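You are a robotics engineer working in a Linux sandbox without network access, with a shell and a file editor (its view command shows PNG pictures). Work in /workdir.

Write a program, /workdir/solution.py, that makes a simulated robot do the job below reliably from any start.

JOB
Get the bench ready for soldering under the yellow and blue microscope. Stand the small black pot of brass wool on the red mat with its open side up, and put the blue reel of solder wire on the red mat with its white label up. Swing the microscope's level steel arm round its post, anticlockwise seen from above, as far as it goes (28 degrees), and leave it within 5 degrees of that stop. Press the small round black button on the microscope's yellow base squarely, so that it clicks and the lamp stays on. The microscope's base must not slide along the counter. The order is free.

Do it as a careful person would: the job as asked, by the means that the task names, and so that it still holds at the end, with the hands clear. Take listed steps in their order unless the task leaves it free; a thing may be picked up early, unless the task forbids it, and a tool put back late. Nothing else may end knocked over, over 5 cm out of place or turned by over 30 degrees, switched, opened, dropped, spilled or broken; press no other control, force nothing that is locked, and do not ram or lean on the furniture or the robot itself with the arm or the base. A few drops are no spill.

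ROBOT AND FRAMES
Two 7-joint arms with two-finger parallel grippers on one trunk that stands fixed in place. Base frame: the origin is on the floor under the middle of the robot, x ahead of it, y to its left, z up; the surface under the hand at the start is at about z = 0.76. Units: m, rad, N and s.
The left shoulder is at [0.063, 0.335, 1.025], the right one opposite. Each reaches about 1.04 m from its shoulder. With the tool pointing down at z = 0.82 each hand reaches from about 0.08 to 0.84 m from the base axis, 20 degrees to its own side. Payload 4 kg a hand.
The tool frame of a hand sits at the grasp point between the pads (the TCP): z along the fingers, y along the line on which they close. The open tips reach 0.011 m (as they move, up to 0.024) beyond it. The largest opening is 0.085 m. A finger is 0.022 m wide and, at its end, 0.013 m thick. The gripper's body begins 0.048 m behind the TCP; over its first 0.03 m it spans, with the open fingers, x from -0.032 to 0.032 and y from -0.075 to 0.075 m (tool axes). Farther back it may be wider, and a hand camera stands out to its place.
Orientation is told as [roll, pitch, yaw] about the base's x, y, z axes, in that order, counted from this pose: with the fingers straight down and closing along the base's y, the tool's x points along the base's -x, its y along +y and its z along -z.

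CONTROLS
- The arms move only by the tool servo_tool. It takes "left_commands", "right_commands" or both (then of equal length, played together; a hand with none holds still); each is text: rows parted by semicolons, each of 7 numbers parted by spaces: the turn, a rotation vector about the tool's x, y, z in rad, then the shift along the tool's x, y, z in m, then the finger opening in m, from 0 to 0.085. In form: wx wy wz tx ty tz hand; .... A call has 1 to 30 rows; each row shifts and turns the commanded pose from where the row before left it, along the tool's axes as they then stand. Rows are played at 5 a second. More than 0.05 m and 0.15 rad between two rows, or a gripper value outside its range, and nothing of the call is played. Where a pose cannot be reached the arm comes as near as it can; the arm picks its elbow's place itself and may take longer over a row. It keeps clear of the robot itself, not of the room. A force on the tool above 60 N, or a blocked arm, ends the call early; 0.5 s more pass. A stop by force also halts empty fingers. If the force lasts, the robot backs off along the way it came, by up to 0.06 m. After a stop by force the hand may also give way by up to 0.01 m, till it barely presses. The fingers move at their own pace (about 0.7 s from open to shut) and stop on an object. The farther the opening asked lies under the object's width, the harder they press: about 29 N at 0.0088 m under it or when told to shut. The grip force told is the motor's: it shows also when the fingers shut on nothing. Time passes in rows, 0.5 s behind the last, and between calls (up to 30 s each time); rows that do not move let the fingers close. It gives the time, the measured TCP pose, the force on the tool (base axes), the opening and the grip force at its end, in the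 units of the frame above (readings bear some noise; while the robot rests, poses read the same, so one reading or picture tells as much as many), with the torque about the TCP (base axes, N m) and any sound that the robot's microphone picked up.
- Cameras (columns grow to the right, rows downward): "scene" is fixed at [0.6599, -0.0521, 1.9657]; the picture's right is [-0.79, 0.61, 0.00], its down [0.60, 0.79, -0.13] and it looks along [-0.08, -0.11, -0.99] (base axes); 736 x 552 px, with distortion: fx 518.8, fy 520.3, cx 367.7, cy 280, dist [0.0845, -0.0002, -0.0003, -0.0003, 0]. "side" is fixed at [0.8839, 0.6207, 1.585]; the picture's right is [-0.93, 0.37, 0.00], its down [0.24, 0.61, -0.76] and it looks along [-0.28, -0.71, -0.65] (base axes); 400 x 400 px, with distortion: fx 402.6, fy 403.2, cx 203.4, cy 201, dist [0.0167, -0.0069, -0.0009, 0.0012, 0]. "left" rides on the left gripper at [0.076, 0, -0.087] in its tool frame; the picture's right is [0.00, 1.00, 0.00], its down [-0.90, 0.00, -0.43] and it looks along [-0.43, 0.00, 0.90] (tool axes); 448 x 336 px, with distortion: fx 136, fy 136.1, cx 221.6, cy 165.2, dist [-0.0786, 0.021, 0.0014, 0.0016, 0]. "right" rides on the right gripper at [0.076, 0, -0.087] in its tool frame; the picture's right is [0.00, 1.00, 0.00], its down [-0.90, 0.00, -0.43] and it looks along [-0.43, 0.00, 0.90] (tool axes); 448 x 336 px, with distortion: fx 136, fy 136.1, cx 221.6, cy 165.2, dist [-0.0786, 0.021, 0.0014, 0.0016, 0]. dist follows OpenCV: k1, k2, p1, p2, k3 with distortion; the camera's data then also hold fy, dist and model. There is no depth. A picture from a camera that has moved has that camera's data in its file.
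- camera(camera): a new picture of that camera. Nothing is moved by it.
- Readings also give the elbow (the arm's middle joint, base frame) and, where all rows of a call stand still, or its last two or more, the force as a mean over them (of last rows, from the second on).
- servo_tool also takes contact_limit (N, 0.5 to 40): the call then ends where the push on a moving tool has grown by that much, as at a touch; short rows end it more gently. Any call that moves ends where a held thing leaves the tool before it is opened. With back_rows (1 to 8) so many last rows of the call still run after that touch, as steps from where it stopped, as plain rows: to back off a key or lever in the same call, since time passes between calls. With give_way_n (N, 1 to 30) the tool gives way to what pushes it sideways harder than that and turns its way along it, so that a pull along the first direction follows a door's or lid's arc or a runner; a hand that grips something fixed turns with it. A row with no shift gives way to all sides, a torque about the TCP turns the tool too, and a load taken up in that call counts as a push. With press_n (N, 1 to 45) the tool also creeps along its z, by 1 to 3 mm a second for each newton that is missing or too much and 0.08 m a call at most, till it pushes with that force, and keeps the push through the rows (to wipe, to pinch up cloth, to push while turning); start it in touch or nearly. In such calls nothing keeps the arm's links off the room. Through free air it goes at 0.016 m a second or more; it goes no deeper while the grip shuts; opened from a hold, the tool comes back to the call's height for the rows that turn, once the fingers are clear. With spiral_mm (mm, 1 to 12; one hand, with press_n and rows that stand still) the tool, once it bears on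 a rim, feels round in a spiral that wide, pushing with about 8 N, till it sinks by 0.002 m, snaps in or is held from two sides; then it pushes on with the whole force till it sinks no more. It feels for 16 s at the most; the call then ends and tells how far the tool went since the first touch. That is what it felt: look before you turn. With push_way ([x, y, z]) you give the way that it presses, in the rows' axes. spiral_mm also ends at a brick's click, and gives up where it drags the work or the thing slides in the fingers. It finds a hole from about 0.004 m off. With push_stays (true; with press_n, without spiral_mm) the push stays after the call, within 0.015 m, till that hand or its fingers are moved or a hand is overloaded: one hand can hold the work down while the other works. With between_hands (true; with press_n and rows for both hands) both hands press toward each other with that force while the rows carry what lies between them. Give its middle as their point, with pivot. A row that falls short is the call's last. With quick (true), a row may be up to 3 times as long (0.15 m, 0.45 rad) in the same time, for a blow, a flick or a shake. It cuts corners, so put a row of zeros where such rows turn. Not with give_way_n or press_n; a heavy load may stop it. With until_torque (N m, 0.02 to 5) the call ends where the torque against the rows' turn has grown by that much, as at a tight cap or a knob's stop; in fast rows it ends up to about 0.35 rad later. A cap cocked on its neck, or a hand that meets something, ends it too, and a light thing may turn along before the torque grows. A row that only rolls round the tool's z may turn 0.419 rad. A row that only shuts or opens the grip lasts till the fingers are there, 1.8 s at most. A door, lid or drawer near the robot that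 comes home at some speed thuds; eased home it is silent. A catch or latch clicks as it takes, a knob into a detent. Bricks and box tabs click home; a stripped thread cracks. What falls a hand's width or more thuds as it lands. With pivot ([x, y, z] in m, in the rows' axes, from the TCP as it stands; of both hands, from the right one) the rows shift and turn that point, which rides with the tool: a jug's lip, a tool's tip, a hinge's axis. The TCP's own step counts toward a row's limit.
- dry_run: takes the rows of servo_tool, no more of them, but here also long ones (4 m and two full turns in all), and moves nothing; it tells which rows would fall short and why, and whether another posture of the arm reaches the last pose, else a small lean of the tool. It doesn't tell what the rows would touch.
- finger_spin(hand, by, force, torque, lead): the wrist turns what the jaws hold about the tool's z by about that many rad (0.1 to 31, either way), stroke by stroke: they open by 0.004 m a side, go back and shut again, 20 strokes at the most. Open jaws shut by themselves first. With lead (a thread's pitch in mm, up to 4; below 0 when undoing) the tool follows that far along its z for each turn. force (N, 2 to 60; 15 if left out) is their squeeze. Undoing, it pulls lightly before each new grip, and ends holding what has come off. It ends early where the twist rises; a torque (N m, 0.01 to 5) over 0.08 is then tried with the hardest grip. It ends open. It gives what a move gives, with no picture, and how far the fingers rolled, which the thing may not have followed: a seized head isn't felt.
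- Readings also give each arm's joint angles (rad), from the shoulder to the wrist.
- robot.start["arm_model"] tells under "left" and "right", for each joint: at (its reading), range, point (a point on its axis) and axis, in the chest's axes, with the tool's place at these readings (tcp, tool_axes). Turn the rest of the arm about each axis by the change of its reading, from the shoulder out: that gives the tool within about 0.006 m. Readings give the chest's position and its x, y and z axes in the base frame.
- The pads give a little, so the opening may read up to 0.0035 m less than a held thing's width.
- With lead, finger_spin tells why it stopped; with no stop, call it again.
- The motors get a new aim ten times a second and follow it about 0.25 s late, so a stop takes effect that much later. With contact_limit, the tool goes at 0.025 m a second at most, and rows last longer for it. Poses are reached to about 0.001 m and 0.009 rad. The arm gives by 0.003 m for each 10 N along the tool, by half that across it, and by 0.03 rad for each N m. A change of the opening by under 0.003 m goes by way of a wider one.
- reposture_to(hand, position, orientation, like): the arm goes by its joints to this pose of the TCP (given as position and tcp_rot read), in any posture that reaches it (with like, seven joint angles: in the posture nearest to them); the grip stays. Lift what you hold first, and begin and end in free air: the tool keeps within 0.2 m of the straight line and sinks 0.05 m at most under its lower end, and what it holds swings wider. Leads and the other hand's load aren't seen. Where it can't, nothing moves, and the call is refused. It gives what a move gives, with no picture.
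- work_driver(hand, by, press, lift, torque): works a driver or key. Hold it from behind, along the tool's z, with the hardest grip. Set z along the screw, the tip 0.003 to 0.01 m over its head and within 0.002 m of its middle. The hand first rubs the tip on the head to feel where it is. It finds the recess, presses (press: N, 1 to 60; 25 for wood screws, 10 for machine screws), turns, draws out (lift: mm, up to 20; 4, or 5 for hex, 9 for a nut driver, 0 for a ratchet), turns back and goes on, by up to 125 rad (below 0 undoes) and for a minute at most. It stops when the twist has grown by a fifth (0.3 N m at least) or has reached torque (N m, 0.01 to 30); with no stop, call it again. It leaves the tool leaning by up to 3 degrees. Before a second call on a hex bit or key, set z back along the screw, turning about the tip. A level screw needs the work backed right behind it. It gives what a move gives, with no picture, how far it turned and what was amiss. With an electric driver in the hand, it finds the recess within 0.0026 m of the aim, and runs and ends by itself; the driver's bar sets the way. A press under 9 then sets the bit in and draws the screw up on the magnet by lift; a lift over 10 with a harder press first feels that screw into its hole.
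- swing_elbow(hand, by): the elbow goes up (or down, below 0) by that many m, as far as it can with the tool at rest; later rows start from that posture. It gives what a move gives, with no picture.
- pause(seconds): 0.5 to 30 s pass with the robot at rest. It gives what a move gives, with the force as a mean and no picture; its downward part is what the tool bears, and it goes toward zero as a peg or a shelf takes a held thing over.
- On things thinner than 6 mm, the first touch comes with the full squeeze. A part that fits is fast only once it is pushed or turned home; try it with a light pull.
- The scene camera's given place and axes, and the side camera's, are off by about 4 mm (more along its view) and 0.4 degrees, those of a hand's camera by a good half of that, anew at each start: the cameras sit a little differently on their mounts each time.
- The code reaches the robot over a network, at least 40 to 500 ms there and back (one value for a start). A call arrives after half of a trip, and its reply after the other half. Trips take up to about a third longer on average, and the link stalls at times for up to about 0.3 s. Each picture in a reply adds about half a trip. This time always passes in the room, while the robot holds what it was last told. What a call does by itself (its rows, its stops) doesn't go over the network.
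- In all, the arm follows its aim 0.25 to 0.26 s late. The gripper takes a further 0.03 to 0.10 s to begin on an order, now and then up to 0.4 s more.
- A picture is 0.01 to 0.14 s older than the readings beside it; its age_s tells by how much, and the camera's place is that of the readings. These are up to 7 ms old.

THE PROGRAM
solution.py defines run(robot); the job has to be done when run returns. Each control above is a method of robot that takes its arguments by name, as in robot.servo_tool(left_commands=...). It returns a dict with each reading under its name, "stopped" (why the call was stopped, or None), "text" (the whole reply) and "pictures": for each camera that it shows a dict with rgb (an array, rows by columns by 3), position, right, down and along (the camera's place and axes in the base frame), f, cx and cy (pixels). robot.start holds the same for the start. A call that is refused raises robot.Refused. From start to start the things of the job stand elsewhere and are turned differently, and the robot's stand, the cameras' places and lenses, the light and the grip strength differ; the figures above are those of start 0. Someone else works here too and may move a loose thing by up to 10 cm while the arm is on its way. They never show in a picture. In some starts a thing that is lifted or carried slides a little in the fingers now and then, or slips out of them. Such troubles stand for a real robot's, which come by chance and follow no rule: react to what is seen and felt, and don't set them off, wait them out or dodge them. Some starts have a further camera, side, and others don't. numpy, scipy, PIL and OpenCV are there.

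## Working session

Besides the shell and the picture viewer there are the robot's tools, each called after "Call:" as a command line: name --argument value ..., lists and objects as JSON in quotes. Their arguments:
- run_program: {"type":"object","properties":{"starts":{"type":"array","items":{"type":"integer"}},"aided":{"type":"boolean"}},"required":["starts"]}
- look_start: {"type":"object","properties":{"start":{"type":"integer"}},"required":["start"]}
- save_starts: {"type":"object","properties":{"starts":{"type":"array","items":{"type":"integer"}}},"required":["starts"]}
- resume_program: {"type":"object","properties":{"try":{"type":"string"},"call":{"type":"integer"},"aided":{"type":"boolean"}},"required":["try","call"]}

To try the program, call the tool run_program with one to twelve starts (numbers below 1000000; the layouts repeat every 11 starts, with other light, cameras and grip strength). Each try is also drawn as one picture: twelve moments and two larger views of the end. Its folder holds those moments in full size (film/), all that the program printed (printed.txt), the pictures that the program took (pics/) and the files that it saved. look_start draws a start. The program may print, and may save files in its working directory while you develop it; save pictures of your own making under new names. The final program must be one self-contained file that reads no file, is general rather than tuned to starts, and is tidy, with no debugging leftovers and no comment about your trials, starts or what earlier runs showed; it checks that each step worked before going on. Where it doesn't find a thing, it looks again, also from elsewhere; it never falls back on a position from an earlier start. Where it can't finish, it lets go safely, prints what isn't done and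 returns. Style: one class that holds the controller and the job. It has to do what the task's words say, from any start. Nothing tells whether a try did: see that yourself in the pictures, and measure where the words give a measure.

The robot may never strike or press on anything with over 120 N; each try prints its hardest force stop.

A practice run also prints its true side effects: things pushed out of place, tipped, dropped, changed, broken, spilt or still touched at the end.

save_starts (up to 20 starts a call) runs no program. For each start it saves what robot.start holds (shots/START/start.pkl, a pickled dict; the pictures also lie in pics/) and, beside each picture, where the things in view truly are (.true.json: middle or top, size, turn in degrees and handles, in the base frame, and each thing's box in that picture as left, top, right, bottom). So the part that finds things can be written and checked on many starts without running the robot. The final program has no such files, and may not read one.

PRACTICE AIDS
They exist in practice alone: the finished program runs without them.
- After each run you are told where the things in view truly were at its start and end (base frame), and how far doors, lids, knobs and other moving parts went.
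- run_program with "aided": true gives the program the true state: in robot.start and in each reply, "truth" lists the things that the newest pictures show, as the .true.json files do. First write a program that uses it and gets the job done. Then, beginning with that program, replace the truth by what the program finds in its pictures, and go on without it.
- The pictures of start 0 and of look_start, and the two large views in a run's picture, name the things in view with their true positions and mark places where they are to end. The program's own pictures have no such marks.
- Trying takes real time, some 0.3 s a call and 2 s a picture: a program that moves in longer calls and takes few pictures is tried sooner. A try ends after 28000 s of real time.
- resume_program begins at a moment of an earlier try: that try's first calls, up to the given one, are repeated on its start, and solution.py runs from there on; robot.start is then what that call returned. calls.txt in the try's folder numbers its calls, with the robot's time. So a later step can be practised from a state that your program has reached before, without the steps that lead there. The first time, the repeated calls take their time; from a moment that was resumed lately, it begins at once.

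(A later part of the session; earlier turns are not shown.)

```bash
cd /workdir; ls; wc -l dev/main.py; cat dev/build.sh; sed -n 1,420p dev/main.py
```

```text
dev
pics
runs
shots
solution.py
start0
view
1218 dev/main.py
#!/bin/bash
# build.sh [extra.py]  -> dev version;  build.sh final -> without the debug lines
cd /workdir
if [ "$1" = final ]; then grep -v '# DEBUG$' dev/main.py > solution.py; else cat dev/main.py "$@" > solution.py; fi
python -c "import ast;ast.parse(open('/workdir/solution.py').read())"
"""Gets the bench ready for soldering under the microscope.

The lamp's button is pressed, the microscope's arm is swung to its stop, and then the pot of brass
wool and the reel of solder are carried to bare places on the red mat. The mat lies too far off for a
hand that points down, so both are gripped with the hand nearly level and go in low, under the
microscope's arm. Every move is first rehearsed on a model of the robot and the microscope.

Poses are 4 x 4 matrices of the tool frame. A place is (x, y, yaw) on the bench. A solid is a cylinder
(one end, other end, radius). A pattern is a list of (shade, points): where a thing shows which colour.
"""
import itertools
from collections import namedtuple

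import cv2
import numpy as np
from scipy import ndimage
from scipy.sparse import coo_matrix
from scipy.sparse.csgraph import dijkstra
from scipy.spatial.transform import Rotation

DEGREE = np.pi / 180
UP = np.array([0.0, 0.0, 1.0])
BENCH = 0.76
HANDS = ("right", "left")
WIDE_OPEN, FINGER_THICKNESS = 0.085, 0.013
TOOL_DOWN = np.diag([-1.0, 1.0, -1.0])

# Spheres (x, y, z, radius) that cover the hand, in the tool frame, and the sizes of the arm.
HAND_SPHERES = np.array(
    [(0, 0, 0.005, 0.028), (0, 0, -0.075, 0.038), (-0.04, 0, -0.1, 0.025), (0.082, 0, -0.096, 0.023)]
    + [(0, side * y, z, 0.02) for side in (-1, 1) for y, z in ((0.04, 0), (0.06, -0.04), (0.06, -0.075))]
    + [(0.055, y, -0.15, 0.026) for y in (-0.025, 0.025)]
    + [(0, 0, z, 0.043) for z in (-0.12, -0.155, -0.19, -0.225, -0.26)]
    + [(0, 0, -0.31, 0.055)])
UPPER_ARM, FOREARM, WRIST_TO_TCP, LINK_RADIUS = 0.421, 0.314, 0.31, 0.052

# The microscope, with the foot of its post as origin.
BASE_LOW, BASE_HIGH, BASE_TOP = np.array([-0.05, -0.06]), np.array([0.15, 0.13]), 0.022
PLATE_LOW, PLATE_HIGH = np.array([-0.04, -0.052]), np.array([0.14, 0.122])
BUTTON = np.array([-0.01, 0.095, 0.024])
ROD_HEIGHT, ROD_RADIUS, HEAD_REACH, TRAVEL = 0.262, 0.01, 0.352, 28 * DEGREE
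STAND_SOLIDS = [((0, 0, 0), (0, 0, 0.34), 0.013), ((0, 0, 0), (0, 0, 0.04), 0.025),
                ((0, 0, 0.2), (0, 0, 0.29), 0.025)]
ARM_SOLIDS = [((0, 0, ROD_HEIGHT), (0.27, 0, ROD_HEIGHT), ROD_RADIUS),
              ((0.289, -0.008, 0.21), (0.289, -0.008, 0.295), 0.038),
              ((HEAD_REACH, 0, 0.112), (HEAD_REACH, 0, 0.29), 0.046),
              ((0.38, 0, 0.25), (0.38, 0, 0.37), 0.048)]
MAT_TOP = 0.005

# How the pot and the reel are held and carried.
CARRY_DIP, BEYOND_TCP, STAND_OFF = 23 * DEGREE, 0.007, 0.055
BENCH_LIFT, MAT_LIFT, ENTRY_HEIGHT = 0.035, 0.02, 0.26
MAP_CORNER, MAP_SHAPE, MAP_CELL = np.array([0.15, -0.9]), (250, 450), 0.004


def ramp(value, low, high):
    return np.clip((value - low) / (high - low), 0, 1)


def wrap(angle):
    return (angle + np.pi) % (2 * np.pi) - np.pi


def heading(angle):
    return np.stack([np.cos(angle), np.sin(angle), np.zeros_like(angle)], -1)


def lattice(*axes):
    return np.stack(np.meshgrid(*axes, indexing="ij"), -1)


def rings(radii, height, count=16):
    circle = heading(np.arange(count) * 2 * np.pi / count)
    return np.concatenate([radius * circle + height * UP for radius in radii])


def patch(xs, ys, height):
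    return lattice(np.linspace(*xs), np.linspace(*ys), [height]).reshape(-1, 3)


def plate_outline(outward):
    low, high = PLATE_LOW, PLATE_HIGH
    return np.concatenate([
        patch((low[0] - outward, high[0] + outward, 2), (low[1] + 0.015, high[1] - 0.015, 12), BASE_TOP),
        patch((low[0] + 0.015, high[0] - 0.015, 12), (low[1] - outward, high[1] + outward, 2), BASE_TOP)])


def put(points, place):
    """Takes points from the axes of one or more places on the bench to the base frame."""
    x, y, yaw = np.moveaxis(np.asarray(place, float), -1, 0)[..., None]
    u, v, height = np.asarray(points, float).T
    cos, sin = np.cos(yaw), np.sin(yaw)
    return np.stack([x + u * cos - v * sin, y + u * sin + v * cos, 0 * x + BENCH + height], -1)


def tool_pose(point, azimuth, dip):
    """The pose whose fingers point toward azimuth and dip below level, with the camera on top."""
    fingers = np.cos(dip) * heading(azimuth) - np.sin(dip) * UP
    across = heading(azimuth - np.pi / 2)
    pose = np.zeros(np.shape(point)[:-1] + (4, 4))
    for column, value in enumerate((np.cross(across, fingers), across, fingers, point)):
        pose[..., :3, column] = value
    pose[..., 3, 3] = 1
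    return pose


def level_pose(place, height):
    """The carrying pose, at this height over the bench, for a thing at this place."""
    point = put([(-BEYOND_TCP, 0, 0)], place)[..., 0, :] + np.multiply.outer(height, UP)
    return tool_pose(point, np.asarray(place)[..., 2], CARRY_DIP)


def raised(pose, z):
    pose = pose.copy()
    pose[2, 3] = z
    return pose


def behind(place, distance):
    return place - distance * heading(place[..., 2])


def hand_spheres(poses):
    return HAND_SPHERES[:, :3] @ poses[:, :3, :3].transpose(0, 2, 1) + poses[:, None, :3, 3]


def subdivide(path, step, turn=0.1):
    """Adds poses to a path until no two in a row differ by more than step and turn."""
    poses = [path[0]]
    for start, end in zip(path[:-1], path[1:]):
        shift = end[:3, 3] - start[:3, 3]
        twist = Rotation.from_matrix(start[:3, :3].T @ end[:3, :3]).as_rotvec()
        count = int(np.ceil(max(np.linalg.norm(shift) / step, np.linalg.norm(twist) / turn, 1e-3)))
        for share in np.arange(1, count + 1) / count:
            pose = start.copy()
            pose[:3, 3] += share * shift
            pose[:3, :3] = start[:3, :3] @ Rotation.from_rotvec(share * twist).as_matrix()
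            poses.append(pose)
    return np.array(poses)


def gap(points, solids):
    """The distance from each point to the nearest solid."""
    nearest = np.full(points.shape[:-1], np.inf)
    for start, end, radius in solids:
        length = np.linalg.norm(end - start)
        offset = points - (start + end) / 2
        along = offset @ (end - start) / length
        across = np.sqrt(np.maximum(np.einsum("...i,...i", offset, offset) - along ** 2, 0))
        beyond = np.maximum(np.abs(along) - length / 2, 0)
        nearest = np.minimum(nearest, np.hypot(np.maximum(across - radius, 0), beyond))
    return nearest


Thing = namedtuple("Thing", "name radius height grip_height least_score pattern")
POT = Thing("pot of brass wool", 0.026, 0.028, 0.025, 0.32, [
    ("brass", rings((0.006, 0.012), 0.025, 8)),
    ("brass", rings((0.016, 0.018), 0.025)),
    ("dark", rings((0.023, 0.0245), 0.028)),
    ("light", rings((0.038,), 0.014))])
REEL = Thing("reel of solder", 0.024, 0.022, 0.023, 0.47, [
    ("white", rings((0.008, 0.015, 0.0175), 0.022)),
    ("blue", rings((0.0205, 0.0228), 0.022)),
    ("not blue", rings((0.036,), 0.011))])
LABEL_PATTERN = [
    ("ink", np.concatenate([patch((-0.007, 0.007, 8), (y, y + 0.002, 2), REEL.height) for y in (-0.008, -0.001, 0.006)])),
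    ("ink", np.concatenate([patch((x, x + 0.003, 3), (0.006, 0.008, 2), REEL.height) for x in (-0.012, 0.009)])),
    ("not ink", np.concatenate([patch((-0.007, 0.007, 8), (-0.0035, 0.0035, 2), REEL.height),
                                patch((-0.012, 0.012, 2), (-0.007, 0.0, 4), REEL.height)]))]
TAIL_FROM_LABEL, TAIL_TOLERANCE = 217 * DEGREE, 33 * DEGREE
PLATE_MIDDLE = np.append((PLATE_LOW + PLATE_HIGH) / 2, 0)
PLATE_PATTERN = [("yellow", rings((0.03, 0.055, 0.075), BASE_TOP, 12)),
                 ("not yellow", rings((0.135,), BASE_TOP))]
BASE_PATTERN = [
    ("yellow", np.concatenate([plate_outline(-0.0015), plate_outline(-0.005)]) - PLATE_MIDDLE),
    ("not yellow", np.concatenate([plate_outline(0.0015), plate_outline(0.005)]) - PLATE_MIDDLE),
    ("not yellow", np.concatenate([patch((0.028, 0.064, 4), (0.056, 0.104, 4), BASE_TOP),
                                   rings((0.018,), 0.03), rings((0.003,), 0, 6) + BUTTON]) - PLATE_MIDDLE)]
BUTTON_PATTERN = [("not yellow", rings((0.003, 0.006, 0.0075), BUTTON[2])),
                  ("yellow", rings((0.0095, 0.011, 0.014), BASE_TOP))]
ARM_PATTERN = [
    ("blue", np.concatenate([patch((0.27, 0.3, 4), (-0.02, 0.02, 9), height) for height in (0.25, 0.27, 0.293)])),
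    ("yellow", np.concatenate([rings((0.02, 0.032, 0.038), height) for height in (0.24, 0.28)]) + (HEAD_REACH, 0, 0))]


class SolderingBench:
    def __init__(self, robot):
        self.robot = robot
        self.reading = robot.start
        self.aim = {hand: self.tcp(hand) for hand in HANDS}
        self.opening = dict.fromkeys(HANDS, WIDE_OPEN)
        self.arms = {hand: self.read_arm_model(hand) for hand in HANDS}
        self.parked = set()
        self.random = np.random.default_rng(0)
        self.base = None
        self.arm_angle = self.stop_angle = self.rest_angle = None
        self.scene_shift = np.zeros(3)
        self.close_view = self.lit_view = None
        self.mat = np.zeros(MAP_SHAPE, bool)
        self.bare_mat = self.to_mat = None
        self.bench = self.clutter = self.tall = None
        self.places = {}
        self.failed_grips = []
        self.corrections = {POT.name: 2, REEL.name: 2}
        self.tail = None
        self.map_points = lattice(*(MAP_CORNER[i] + MAP_CELL * np.arange(MAP_SHAPE[i]) for i in (0, 1)), [BENCH])[:, :, 0]

    # ------------------------------------------------------------------ the model of the arms

    def read_arm_model(self, hand):
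        start = self.robot.start
        model, axes, chest = start["arm_model"][hand], np.array(start["chest axes"]), np.array(start["chest position"])
        tool = np.eye(4)
        tool[:3, :3] = Rotation.from_matrix((np.array(model["tool_axes"]) @ axes).T).as_matrix()
        tool[:3, 3] = np.array(model["tcp"]) @ axes + chest
        directions = np.array(model["axis"]) @ axes
        return {"at": np.array(model["at"]), "range": np.array(model["range"]).T, "tool": tool,
                "point": np.array(model["point"]) @ axes + chest,
                "axis": directions / np.linalg.norm(directions, axis=1, keepdims=True)}

    def tcp(self, hand):
        pose = np.eye(4)
        pose[:3, :3] = Rotation.from_euler("xyz", self.reading[hand + "_tcp_rot"]).as_matrix() @ TOOL_DOWN
        pose[:3, 3] = self.reading[hand + "_position"]
        return pose

    def joints(self, hand):
        return np.array([self.reading[hand + "_joint angles"]])

    def chain(self, hand, postures):
        """The tool's pose, and the joints' points and axes, for each posture."""
        arm = self.arms[hand]
        frame = np.tile(np.eye(4), (len(postures), 1, 1))
        joint = frame.copy()
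        points, axes = [], []
        for point, axis, angle in zip(arm["point"], arm["axis"], (postures - arm["at"]).T):
            points.append(frame[:, :3, :3] @ point + frame[:, :3, 3])
            axes.append(frame[:, :3, :3] @ axis)
            joint[:, :3, :3] = Rotation.from_rotvec(angle[:, None] * axis).as_matrix()
            joint[:, :3, 3] = point - joint[:, :3, :3] @ point
            frame = frame @ joint
        return frame @ arm["tool"], np.stack(points, 1), np.stack(axes, 1)

    def reach(self, hand, postures, pose, rounds):
        """Takes each posture to the pose with the least joint motion, as the robot's servo does."""
        low, high = self.arms[hand]["range"]
        for _ in range(rounds):
            tool, points, axes = self.chain(hand, postures)
            turn = Rotation.from_matrix(pose[:3, :3] @ tool[:, :3, :3].transpose(0, 2, 1)).as_rotvec()
            error = np.concatenate([pose[:3, 3] - tool[:, :3, 3], 0.3 * turn], 1)
            effect = np.concatenate([np.cross(axes, tool[:, None, :3, 3] - points), 0.3 * axes], 2)
            damped = effect.transpose(0, 2, 1) @ effect + 1e-4 * np.eye(6)
            change = (effect @ np.linalg.solve(damped, error[..., None]))[..., 0]
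            change /= np.maximum(1, np.abs(change).max(1, keepdims=True) / 0.3)
            postures = np.clip(postures + change, low + 0.08, high - 0.08)
        return postures, np.linalg.norm(error, axis=1) < 0.002

    def microscope_solids(self, with_arm=True):
        if self.base is None:
            return [(np.array([1.5, 0, 0]), np.array([1.5, 0, BENCH + 0.37]), 1.0)]
        solids = [(*put([start, end], self.base), radius) for start, end, radius in STAND_SOLIDS]
        if with_arm:
            place = (*self.base[:2], self.arm_angle)
            solids += [(*put([start, end], place), radius) for start, end, radius in ARM_SOLIDS]
        return solids

    def trunk_solids(self):
        shoulders = [self.arms[hand]["point"][1] for hand in HANDS]
        return [(0 * UP, 2 * UP, 0.045)] + [(point * (1, 1, 0), point + 0.06 * UP, 0.06) for point in shoulders]

    def clearance(self, hand, postures, solids, hand_low=False):
        """How near each posture comes to the solids, the robot itself and what may stand on the bench."""
        other = HANDS[hand == HANDS[0]]
        other_tool, other_points, _ = self.chain(other, self.joints(other))
        corners = [*other_points[0, [1, 3, 5]], other_tool[0, :3, 3]]
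        solids = solids + list(zip(corners[:-1], corners[1:], (0.07, 0.07, 0.1)))
        tool, points, _ = self.chain(hand, postures)
        shoulder, elbow, wrist = (points[:, [i]] for i in (1, 3, 5))
        share = np.linspace(0, 1, 9)[:, None]
        upper_arm, forearm = elbow + share[:6] * (shoulder - elbow), elbow + share * (wrist - elbow)
        links = np.concatenate([upper_arm, forearm], 1)
        spheres = hand_spheres(tool)
        radii = HAND_SPHERES[:, 3]
        gaps = [gap(spheres, solids + self.trunk_solids()) - radii,
                gap(links, solids + self.trunk_solids()[:1]) - LINK_RADIUS,
                np.linalg.norm(spheres[:, None] - upper_arm[:, :, None], axis=3).min(1) - radii - LINK_RADIUS,
                links[..., 2] - LINK_RADIUS - (BENCH + 0.05)]
        if not hand_low:
            gaps.append(spheres[..., 2] - radii - (BENCH + 0.15))
        return np.concatenate(gaps, 1).min(1)

    def rehearse(self, hand, postures, path, solids):
        """Rates how well the arm follows the path from each posture: below 0 it can't do so safely."""
        trace, able = [], np.ones(len(postures), bool)
        for pose in subdivide(path, 0.02):
            postures, reached = self.reach(hand, postures, pose, 3)
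            able &= reached
            trace.append(postures)
        trace = np.array(trace)
        room = self.clearance(hand, trace.reshape(-1, 7), solids, hand_low=True).reshape(len(trace), -1).min(0)
        low, high = self.arms[hand]["range"]
        slack = np.minimum(trace - low, high - trace).min((0, 2))
        elbow = self.chain(hand, trace.reshape(-1, 7))[1][:, 3, 2].reshape(len(trace), -1).min(0)
        rating = 100 * np.minimum(room, 0.035) + 3 * np.minimum(slack, 0.35) + 4 * (elbow - BENCH)
        return np.where(able & (room > 0.008) & (slack > 0.1), rating, -1)

    def joint_route(self, hand, goal):
        """Postures that lead to the goal through free air: straight, or by the best of many detours."""
        start, solids = self.joints(hand)[0], self.microscope_solids()
        detours = (start + goal) / 2 + self.random.normal(0, 1, (240, 7)) * np.linspace(0, 0.9, 240)[:, None]
        low, high = self.arms[hand]["range"]
        detours = np.clip(detours, low + 0.15, high - 0.15)
        ends = np.array([start, goal])
        room_at_ends = self.clearance(hand, ends, solids)
        share = np.linspace(0, 1, 25)[:, None]
        for batch in np.split(detours, [1, 40, 120]):
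            trace = np.concatenate([end + share * (batch[:, None] - end) for end in ends], 1).reshape(-1, 7)
            from_ends = np.abs(trace[:, None] - ends).max(2)
            needed = np.minimum((room_at_ends - 0.003 + 0.02 * from_ends).min(1), 0.045)
            free = (self.clearance(hand, trace, solids) > needed).reshape(len(batch), -1).all(1)
            if free.any():
                return [batch[free.argmax()], goal]
        return None

    # ------------------------------------------------------------------ moving

    def follow(self, hand, path, step=0.03, turn=0.1, **options):
        """Moves the tool from its present aim through the poses. Tells why it stopped early, if it did."""
        poses = subdivide([self.aim[hand], *path], step, turn)
        moves = np.linalg.inv(poses[:-1]) @ poses[1:]
        rows = np.column_stack([Rotation.from_matrix(moves[:, :3, :3]).as_rotvec(), moves[:, :3, 3],
                                np.full(len(moves), self.opening[hand])])
        self.parked.discard(hand)
        for first in range(0, len(rows), 30):
            text = "; ".join(" ".join(f"{value:.5f}" for value in row) for row in rows[first:first + 30])
            self.reading = self.robot.servo_tool(**{hand + "_commands": text}, **options)
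            self.aim[hand] = poses[min(first + 30, len(rows))]
            if self.reading["stopped"]:
                self.aim[hand] = self.tcp(hand)
                return self.reading["stopped"]
        return None

    def move(self, hand, path, step=0.03, **options):
        stopped = self.follow(hand, path, step, **options)
        if stopped:
            raise RuntimeError(f"the {hand} hand was stopped: {stopped}")

    def set_fingers(self, hand, opening):
        self.opening[hand] = opening
        self.follow(hand, [self.aim[hand]] * 2)

    def postures_for(self, hand, paths, with_arm=True):
        """The best postures from which the arm can follow one of the paths, each with that path's index."""
        now, (low, high) = self.joints(hand), self.arms[hand]["range"]
        options = []
        for index, path in enumerate(paths):
            seeds = np.concatenate([now, self.random.uniform(0.8 * low, 0.8 * high, (159, 7))])
            postures, reached = self.reach(hand, seeds, path[0], 40)
            postures = postures[reached]
            if len(postures):
                postures = postures[self.clearance(hand, postures, self.microscope_solids()) > 0.03]
            if len(postures):
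                rating = self.rehearse(hand, postures, path, self.microscope_solids(with_arm))
                worth = rating - 0.1 * np.abs(postures - now).sum(1)
                options += [(worth[i], index, postures[i]) for i in np.flatnonzero(rating >= 0)]
        return [option[1:] for option in sorted(options, key=lambda option: -option[0])[:8]]

    def get_ready(self, hand, paths, with_arm=True):
        """Brings the arm to the start of the path that suits it best. Gives that path's index, or None."""
        for index, posture in self.postures_for(hand, paths, with_arm):
            route = self.joint_route(hand, posture)
            if route is not None and self.repose(hand, route):
                self.move(hand, paths[index][:1])
                return index
        return None

    def repose(self, hand, route):
        """Goes by the joints, in steps short enough for the robot to keep to the rehearsed way."""
        self.parked.discard(hand)
        for goal in route:
            start = self.joints(hand)[0]
            count = int(np.ceil(np.abs(goal - start).max() / 0.7 - 0.02))
            for posture in np.linspace(start, goal, count + 1)[1:]:
                pose = self.chain(hand, posture[None])[0][0]
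                angles = Rotation.from_matrix(pose[:3, :3] @ TOOL_DOWN).as_euler("xyz")
                try:
                    self.reading = self.robot.reposture_to(
                        hand=hand, position=pose[:3, 3].tolist(), orientation=angles.tolist(), like=posture.tolist())
                except self.robot.Refused:
                    return False
                self.aim[hand] = pose
                if self.reading["stopped"]:
                    self.aim[hand] = self.tcp(hand)
                    raise RuntimeError(f"the {hand} arm was stopped: {self.reading['stopped']}")
        return True

    def any_hand_ready(self, paths, with_arm=True):
        """Gets one hand ready for one of the paths. Gives that hand and the path's index, or None for both."""
        for hand in HANDS:
            self.park(but=hand)
            index = self.get_ready(hand, paths, with_arm)
            if index is not None:
                return hand, index
        return None, None

    def park(self, but=None):
        """Takes the arms out to their sides, clear of the work and of the cameras' view."""
        for hand in HANDS:
            if hand != but and hand not in self.parked:
                side = np.sign(self.arms[hand]["point"][1][1])
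                point = np.array([0.33, 0.6 * side, BENCH + 0.45])
                paths = [[tool_pose(point, azimuth * DEGREE, 85 * DEGREE)] for azimuth in (-120, -60, 0, 60, 120, 180)]
                if self.get_ready(hand, paths) is None:
                    raise RuntimeError(f"the {hand} arm has no free way aside")
                self.parked.add(hand)

    # ------------------------------------------------------------------ seeing

    def look(self, camera):
        if camera in HANDS:
```

```bash
cd /workdir; sed -n 420,820p dev/main.py
```

```text
        if camera in HANDS:
            self.reading = self.robot.pause(seconds=0.5)
        return self.read_picture(camera, self.robot.camera(camera=camera)["pictures"][camera])

    def read_picture(self, camera, picture):
        """Adds to a picture how well each pixel fits each shade, with the bench top taken as white."""
        view = {key: np.array(picture[key], float) for key in ("position", "right", "down", "along", "cx", "cy")}
        view.update(camera=camera, fx=picture["f"], fy=picture.get("fy", picture["f"]),
                    dist=picture.get("dist", (0, 0, 0, 0, 0)),
                    solids=[] if self.base is None else self.microscope_solids())
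        if camera == "scene":
            view["position"] += self.scene_shift
        rgb = np.asarray(picture["rgb"], np.float32)
        palest = rgb.min(2)
        rgb = rgb / np.median(rgb[palest >= np.percentile(palest, 85)], axis=0)
        red, green, blue = np.moveaxis(rgb, 2, 0)
        top, bottom, brightness = rgb.max(2), rgb.min(2), rgb.sum(2)
        warm = (np.minimum(red, green) - blue) / (top + 0.1) * (red > green)
        shades = {
            "yellow": ramp(warm, 0.05, 0.45) * ramp(top, 0.3, 0.5),
            "brass": ramp(warm, 0.06, 0.26) * ramp(top, 1.1, 0.8),
            "blue": ramp((blue - red) / (top + 0.1), 0.08, 0.35),
            "red": ramp((red - np.maximum(green, blue)) / (top + 0.1), 0.3, 0.5),
            "dark": ramp(top, 0.6, 0.3) * ramp(warm, 0.35, 0.1),
            "light": ramp(top, 0.2, 0.5) * ramp(warm, 0.3, 0.15),
            "white": ramp(bottom, 0.3, 0.7) * ramp(top - bottom, 0.35, 0.1),
            "bare": ramp(bottom, 0.65, 0.8) * ramp(top - bottom, 0.12, 0.06),
            "ink": ramp(1 - brightness / (ndimage.grey_closing(brightness, 5) + 0.1), 0.02, 0.3),
            "brightness": brightness}
        view["shades"] = {**shades, **{"not " + shade: 1 - shades[shade] for shade in ("yellow", "blue", "red", "ink")}}
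        return view

    @staticmethod
    def project(view, points):
        offset = points - view["position"]
        depth = np.maximum(offset @ view["along"], 1e-6)
        x, y = (np.clip(offset @ view[axis] / depth, -3, 3) for axis in ("right", "down"))
        k1, k2, p1, p2, k3 = view["dist"]
        r2 = x * x + y * y
        scale = 1 + r2 * (k1 + r2 * (k2 + r2 * k3))
        column = view["cx"] + view["fx"] * (x * scale + 2 * p1 * x * y + p2 * (r2 + 2 * x * x))
        row = view["cy"] + view["fy"] * (y * scale + 2 * p2 * x * y + p1 * (r2 + 2 * y * y))
        return np.where(r2 < 9, row, -9), column

    def sample(self, view, shade, points):
        return ndimage.map_coordinates(view["shades"][shade], self.project(view, points), order=1)

    def visible(self, view, points):
        """Which points lie in the picture, behind neither the fingers nor the microscope."""
        seen = self.sample(view, "brightness", points) > 0
        if view["camera"] in HANDS:
            seen &= self.project(view, points)[0] < view["cy"] + 0.08 * view["fy"]
        if view["solids"]:
            rays = view["position"] - points[seen]
            length, run = np.linalg.norm(rays, axis=1), np.zeros(len(rays))
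            for _ in range(24):
                room = gap(points[seen] + rays * (run / length)[:, None], view["solids"])
                run = np.minimum(run + room, length)
            seen[seen] = run >= length
        return seen

    def match(self, view, pattern, places, stands):
        level = self.support(places[:, :2])[:, None, None] * UP if stands else 0
        score = np.ones(len(places))
        for shade, points in pattern:
            score *= self.sample(view, shade, put(points, places) + level).mean(1)
        return score

    def fit(self, view, pattern, guess, span, turn=0.0, stands=False):
        """The place within span and turn of the guess where the pattern fits best, and its score.

        A thing that stands is sought at the height of what lies under it.
        """
        place = np.array(guess, float)
        for span, step, turn, turn_step in ((span, 0.004, turn, 3 * DEGREE),
                                            (min(span, 0.005), 0.001, min(turn, 3 * DEGREE), 0.4 * DEGREE)):
            shifts = step * np.arange(-int(span / step), int(span / step) + 1)
            turns = turn_step * np.arange(-int(turn / turn_step), int(turn / turn_step) + 1)
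            places = place + lattice(shifts, shifts, turns).reshape(-1, 3)
            score = self.match(view, pattern, places, stands)
            place = places[score.argmax()]
        weight = np.maximum(score - 0.95 * score.max(), 1e-12)
        return weight @ places / weight.sum(), score.max()

    def map_value(self, chart, points):
        cells = np.moveaxis((points[..., :2] - MAP_CORNER) / MAP_CELL, -1, 0)
        return ndimage.map_coordinates(np.asarray(chart, float), cells, order=1)

    def chart(self, views, shade, height):
        """A map of where the bench shows this shade; the first view that sees a point decides."""
        known, chart = np.zeros(MAP_SHAPE, bool), np.zeros(MAP_SHAPE)
        for view in views:
            points = self.map_points[~known] + height * UP
            seen = self.visible(view, points)
            chart[~known] = seen * self.sample(view, shade, points)
            known[~known] = seen
        return chart

    def on_base(self, points, margin=0.0):
        offset = points[..., :2] - self.base[:2]
        local = np.stack([offset @ heading(self.base[2] + turn)[:2] for turn in (0, np.pi / 2)], -1)
        return ((local > BASE_LOW - margin) & (local < BASE_HIGH + margin)).all(-1)

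    def support(self, points):
        """The height over the bench of what lies under these points."""
        return np.where(self.on_base(points), BASE_TOP, MAT_TOP * self.map_value(self.mat, points))

    def overviews(self):
        """Ever more pictures of the bench: from the fixed cameras, then from the hands."""
        self.park()
        for camera in ("scene", "side"):
            if camera in self.robot.start["pictures"]:
                yield self.look(camera)
        poses = [tool_pose(np.array([0.35, y, BENCH + 0.4]), 0.0, 85 * DEGREE) for y in (-0.2, 0.2, -0.45)]
        if self.base is not None:
            poses[:0] = [tool_pose(put([offset], self.base)[0], self.base[2] + azimuth * DEGREE, 55 * DEGREE)
                         for offset, azimuth in (((-0.08, 0.2, 0.2), 0), ((0.2, -0.02, 0.2), 70))]
        for pose in poses:
            hand, _ = self.any_hand_ready([[pose]])
            if hand:
                yield self.look(hand)

    def find_base(self, view, guess=None):
        """The place of the microscope's base, or None."""
        if guess is None:
            places = self.map_points[::4, ::4].reshape(-1, 3) * (1, 1, 0)
            middle, turn = places[self.match(view, PLATE_PATTERN, places, False).argmax()], np.pi
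        else:
            middle, turn = (*put([PLATE_MIDDLE], guess)[0, :2], guess[2]), 6 * DEGREE
        middle, score = self.fit(view, BASE_PATTERN, middle, 0.032, turn)
        return np.append(put([-PLATE_MIDDLE], middle)[0, :2], middle[2]) if score > 0.2 else None

    def find_arm_angle(self, view, base):
        angles = np.arange(-180, 180, 0.25) * DEGREE
        score = self.match(view, ARM_PATTERN, lattice(base[:1], base[1:2], angles)[0, 0], False)
        weight = np.maximum(score - 0.5 * score.max(), 0)
        return np.angle(weight @ np.exp(1j * angles)) if score.max() > 0.15 else None

    def note_thing(self, view, thing, guess, span, expected):
        """Looks round the guess for the thing, the right way up, and notes its place. Gives the place, or None."""
        place, score = self.fit(view, thing.pattern, (*guess[:2], 0), span, stands=True)
        print("    score", thing.name, view["camera"], round(score, 2), np.round(place[:2], 4), self.reading["t"])  # DEBUG
        surprise = np.linalg.norm(place[:2] - guess[:2]) if expected else np.inf
        if score < thing.least_score * np.interp(surprise, (0.015, 0.06), (0.6, 1)):
            return None
        self.places[thing.name] = place[:2]
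        if thing is REEL and np.linalg.norm(view["position"] - put([REEL.height * UP], place)) < 0.22:
            label, score = self.fit(view, LABEL_PATTERN, place, 0.002, np.pi, stands=True)
            self.tail = label[2] + TAIL_FROM_LABEL if score > 0.06 else self.tail
            print("    label", round(label[2] / DEGREE), round(score, 3))  # DEBUG
        return place[:2]

    def find_close_by(self, hand, thing, guess):
        return self.note_thing(self.look(hand), thing, guess, 0.12, expected=True)

    def find_on_bench(self, view, thing):
        """Tells whether the thing's place is known: it is as noted, unless this view shows otherwise."""
        if thing.name in self.places:
            noted = (*self.places[thing.name], 0)
            hidden = not self.visible(view, put(rings((thing.radius + 0.012,), thing.height), noted)).all()
            if hidden or self.fit(view, thing.pattern, noted, 0.009, stands=True)[1] > 0.6 * thing.least_score:
                return True
            del self.places[thing.name]
        points = self.map_points.reshape(-1, 3)
        places = points[self.sample(view, thing.pattern[0][0], points + thing.height * UP) > 0.2] * (1, 1, 0)
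        score = self.match(view, thing.pattern, places, True)
        places, score = places[score > 0.05], score[score > 0.05]
        score *= self.visible(view, put([thing.height * UP], places)[:, 0])
        return score.any() and self.note_thing(view, thing, places[score.argmax()], 0.006, expected=False) is not None

    # ------------------------------------------------------------------ the microscope

    def locate_microscope(self):
        for view in self.overviews():
            rough = self.find_base(view)
            angle = None if rough is None else self.find_arm_angle(view, rough)
            if angle is not None:
                break
        else:
            raise RuntimeError("the microscope was not found")
        self.base, self.arm_angle, self.stop_angle = rough, angle, angle + TRAVEL
        for offset in ((-0.13, 0.1, 0.25), (-0.1, 0.16, 0.3), (-0.16, 0.02, 0.3)):
            hand, _ = self.any_hand_ready([[tool_pose(put([offset], rough)[0], rough[2], 65 * DEGREE)]])
            if hand:
                self.close_view = self.look(hand)
                exact = self.find_base(self.close_view, rough)
                if exact is not None:
                    break
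        else:
            raise RuntimeError("the microscope's base was not seen from close by")
        self.base = exact
        if view["camera"] == "scene":
            self.scene_shift = (put([PLATE_MIDDLE], exact) - put([PLATE_MIDDLE], rough))[0]
        print("microscope", np.round(rough, 4), np.round(exact, 4), np.degrees(angle))  # DEBUG

    def light_gain(self, before, after):
        """How much brighter the bench under the microscope's head has become, or None if it is hidden."""
        gains = []
        for radii in (np.linspace(0.01, 0.075, 8), np.linspace(0.16, 0.26, 8)):
            points = put(rings(radii, MAT_TOP, 32) + (HEAD_REACH, 0, 0), (*self.base[:2], self.arm_angle))
            points = points[self.visible(before, points) & self.visible(after, points)]
            if len(points) < 8:
                return None
            gains.append(np.median(self.sample(after, "brightness", points) / self.sample(before, "brightness", points)))
        return gains[0] / gains[1]

    def press_button(self):
        """One press from straight above with shut fingers. Tells whether it clicked."""
        aside = put([BUTTON + (-0.1, 0.05, 0.05)], self.base)[0]
        button = put([BUTTON], self.base)[0]
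        points = (aside + 0.2 * UP, aside, button + 0.05 * UP, button + 0.02 * UP)
        paths = [[tool_pose(point, self.base[2] + azimuth * DEGREE, np.pi / 2) for point in points]
                 for azimuth in (60, 100, 140, 180)]
        hand, index = self.any_hand_ready(paths)
        if not hand:
            raise RuntimeError("neither arm can safely reach the button")
        path = paths[index]
        try:
            self.opening[hand] = 0.06
            self.move(hand, path[1:2])
            self.move(hand, path[2:3], 0.015)
            place, score = self.fit(self.look(hand), BUTTON_PATTERN, (*button[:2], 0), 0.016)
            print("button", np.round(place, 4), score)  # DEBUG
            if score < 0.4:
                raise RuntimeError("the button was not seen under the hand")
            self.set_fingers(hand, 0.0)
            above, below = path[2].copy(), path[2].copy()
            above[:3, 3], below[:3, 3] = (*place[:2], button[2] + 0.034), (*place[:2], button[2] + 0.014)
            self.move(hand, [above], 0.005)
            self.follow(hand, [below], 0.0007, contact_limit=4)
            print("pressed", self.reading.get("heard"), self.reading[hand + "_position"], self.reading[hand + "_wrist_force"])  # DEBUG
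            clicked = "click" in str(self.reading.get("heard"))
            self.follow(hand, [above], 0.005)
            return clicked or "click" in str(self.reading.get("heard"))
        finally:
            self.follow(hand, path[2::-1], 0.02)
            self.set_fingers(hand, WIDE_OPEN)

    def switch_lamp_on(self):
        self.park()
        before = self.look("scene")
        self.lit_view and print("lamp still", self.light_gain(self.lit_view, before))  # DEBUG
        if self.lit_view and (self.light_gain(self.lit_view, before) or 1) > 0.92:
            return
        for _ in range(4):
            clicked = self.press_button()
            self.park()
            after = self.look("scene")
            gain = self.light_gain(before, after)
            print("lamp", clicked, gain)  # DEBUG
            if clicked if gain is None else gain > (1.04 if clicked else 1.15):
                self.lit_view = after
                return
            before = after
        raise RuntimeError("the lamp does not come on")

    def measure_arm_angle(self):
        for view in self.overviews():
            angle = self.find_arm_angle(view, self.base)
            if angle is not None:
                self.arm_angle = angle
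                return angle
        raise RuntimeError("the microscope's arm was not found")

    def push_arm(self):
        """Pushes the arm round with a finger, the last part step by step. Gives the angle of its stop, if felt."""
        def astride(angle, radius=0.175, rise=0.002):
            return tool_pose(put([(radius, 0, ROD_HEIGHT + rise)], (*self.base[:2], angle))[0], angle, 50 * DEGREE)

        def push(angle):
            self.reading = self.robot.pause(seconds=0.5)
            return -np.dot(self.reading[hand + "_mean force"], heading(angle + np.pi / 2))

        start, stop, lead = self.arm_angle, self.stop_angle, 6 * DEGREE
        steps = stop + lead + np.arange(-2.4, 3.5, 0.3) * DEGREE
        arc = [astride(angle) for angle in np.linspace(start, steps[0], 16)]
        path = [astride(start, 0.12, 0.13), astride(start, 0.155, 0.05), *arc, astride(stop, 0.12, 0.13)]
        hand, _ = self.any_hand_ready([path], with_arm=False)
        if not hand:
            raise RuntimeError("neither arm can safely reach it")
        try:
            self.opening[hand] = 0.056
            self.move(hand, path[1:2], 0.015)
            self.move(hand, arc[:1], 0.004, contact_limit=5)
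            idle = push(start)
            self.move(hand, arc[1:], 0.003)
            for angle in steps:
                self.move(hand, [astride(angle)])
                force = push(angle) - idle
                force > 1.2 and print("  swing", round(np.degrees(angle - lead - start), 2), round(force, 2))  # DEBUG
                if force > 2.0:
                    seen = self.find_arm_angle(self.look("scene"), self.base)
                    return angle - lead if seen is None else seen
            return None
        finally:
            offset = self.tcp(hand)[:2, 3] - self.base[:2]
            self.arm_angle = angle = max(start, start + wrap(np.arctan2(offset[1], offset[0]) - lead - start))
            self.follow(hand, [astride(angle)], 0.003)
            self.follow(hand, [astride(angle, 0.155, 0.05), astride(angle, 0.12, 0.13)], 0.015)
            self.set_fingers(hand, WIDE_OPEN)

    def resting_arm_angle(self):
        """The arm may drift back a little from its stop, so it is watched until it stands still."""
        angle = self.measure_arm_angle()
        for _ in range(10):
            self.reading = self.robot.pause(seconds=4)
            earlier, angle = angle, self.measure_arm_angle()
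            print("  arm angle", np.degrees(angle), self.reading["t"])  # DEBUG
            if abs(angle - earlier) < 0.2 * DEGREE:
                break
        return angle

    def swing_arm(self):
        angle = self.measure_arm_angle()
        self.rest_angle and print("arm still", np.degrees([angle, self.rest_angle]))  # DEBUG
        if self.rest_angle is not None and wrap(self.rest_angle - angle) < 0.3 * DEGREE:
            return
        for _ in range(3):
            stop = self.push_arm()
            angle = self.resting_arm_angle()
            self.lit_view = self.lit_view and self.look("scene")
            print("short", np.degrees([self.stop_angle, stop or 0, angle, (stop or 0) - angle]))  # DEBUG
            if stop is not None and wrap(stop - angle) < 5 * DEGREE:
                self.rest_angle = angle
                return
        raise RuntimeError("its stop was not felt" if stop is None else "it does not stay near its stop")

    # ------------------------------------------------------------------ planning a carry

    def disc(self, place, radius):
        return np.linalg.norm(self.map_points[..., :2] - place, axis=2) < radius

    def note_mat(self, red):
        """From a map of what is red, notes the mat's outline and its bare parts. Tells whether it is there."""
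        near_head = self.disc(put([(HEAD_REACH, 0, 0)], (*self.base[:2], self.arm_angle))[0, :2], 0.3)
        solid = ndimage.binary_opening((red > 0.5) & near_head, iterations=2)
        labels, count = ndimage.label(ndimage.binary_dilation(solid, iterations=5))
        areas = ndimage.sum(solid, labels, range(count + 1)) * MAP_CELL ** 2
        if areas.max() < 0.008:
            return False
        cells = np.argwhere(solid & (labels == areas.argmax()))[:, ::-1]
        outline = cv2.boxPoints(cv2.minAreaRect(cells.astype(np.float32))).round().astype(np.int32)
        self.mat = cv2.fillConvexPoly(np.zeros(MAP_SHAPE, np.uint8), outline, 1) > 0
        self.to_mat = ndimage.distance_transform_edt(~self.mat) * MAP_CELL
        self.bare_mat = red * (self.to_mat < 0.01)
        return True

    def survey_mat(self):
        views = [self.close_view]
        for view in self.overviews():
            views.append(view)
            if self.note_mat(self.chart(views, "red", MAT_TOP)):
                return
        raise RuntimeError("the red mat was not found")

    def align_mat(self, view):
        """Shifts the map of the mat, which was made from afar, to agree with a view from close by."""
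        red = self.bare_mat > 0.5
        used = ndimage.binary_dilation(red, iterations=3) & ~ndimage.binary_erosion(red, iterations=3)
        used &= self.disc(view["position"][:2], 0.25)
        for place in self.places.values():
            used &= ~self.disc(place + 0.025 * view["along"][:2], 0.045)
        used[used] = self.visible(view, self.map_points[used])
        if min((used & red).sum(), (used & ~red).sum()) > 100:
            pattern = [(shade, self.map_points[used & part] + (MAT_TOP - BENCH) * UP)
                       for shade, part in (("red", red), ("not red", ~red))]
            shift, score = self.fit(view, pattern, (0, 0, 0), 0.016)
            print("  align", np.round(shift, 4), round(score, 2), (used & red).sum(), (used & ~red).sum())  # DEBUG
            if score > 0.5:
                self.note_mat(ndimage.shift(self.bare_mat, shift[:2] / MAP_CELL, order=1))

    def on_mat(self, thing):
        place = self.places.get(thing.name)
        return place is not None and self.mat[self.disc(place, thing.radius - 0.006)].all()

    def rate_mat(self, thing):
        """Bare points on the mat, the thing's room to spare at each, and that with the other thing put in after it."""
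        other = REEL if thing is POT else POT
        cells, step = np.argwhere(self.mat), MAP_CELL / 2
        low, high = MAP_CORNER + MAP_CELL * (cells.min(0) - 3), MAP_CORNER + MAP_CELL * (cells.max(0) + 3)
        points = lattice(np.arange(low[0], high[0], step), np.arange(low[1], high[1], step))
        bare = self.map_value(self.bare_mat, points) > 0.5
        rim = self.map_value(ndimage.binary_erosion(self.mat, iterations=3), points) < 0.5
        to_edge, to_clutter = (ndimage.distance_transform_edt(free, step) for free in (bare, bare | rim))
        room = np.minimum(to_edge + 0.001, to_clutter - 0.005)
        points, room = points[room > 0.02], room[room > 0.02]
        distance = np.linalg.norm(points - self.base[:2], axis=1)
        slack, spacing = np.minimum(room - thing.radius, 0.009), thing.radius + other.radius + 0.003
        if self.on_mat(other):
            merit = slack = np.minimum(slack, np.linalg.norm(points - self.places[other.name], axis=1) - spacing)
        else:
            apart = np.linalg.norm(points[:, None] - points, axis=2) - spacing
            shared = np.minimum(apart, room - other.radius) - 0.02 * (distance > distance[:, None])
            merit = np.minimum(slack, shared.max(1, initial=-1))
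        return points, slack, merit

    def well_placed(self, thing):
        points, _, merit = self.rate_mat(thing)
        near = np.linalg.norm(points - self.places[thing.name], axis=1) < MAP_CELL / 2
        print("  merit", thing.name, merit[near].max(initial=-1), merit.max())  # DEBUG
        return merit[near].max(initial=-1) > min(merit.max(initial=0) - 0.004, 0.001)
```

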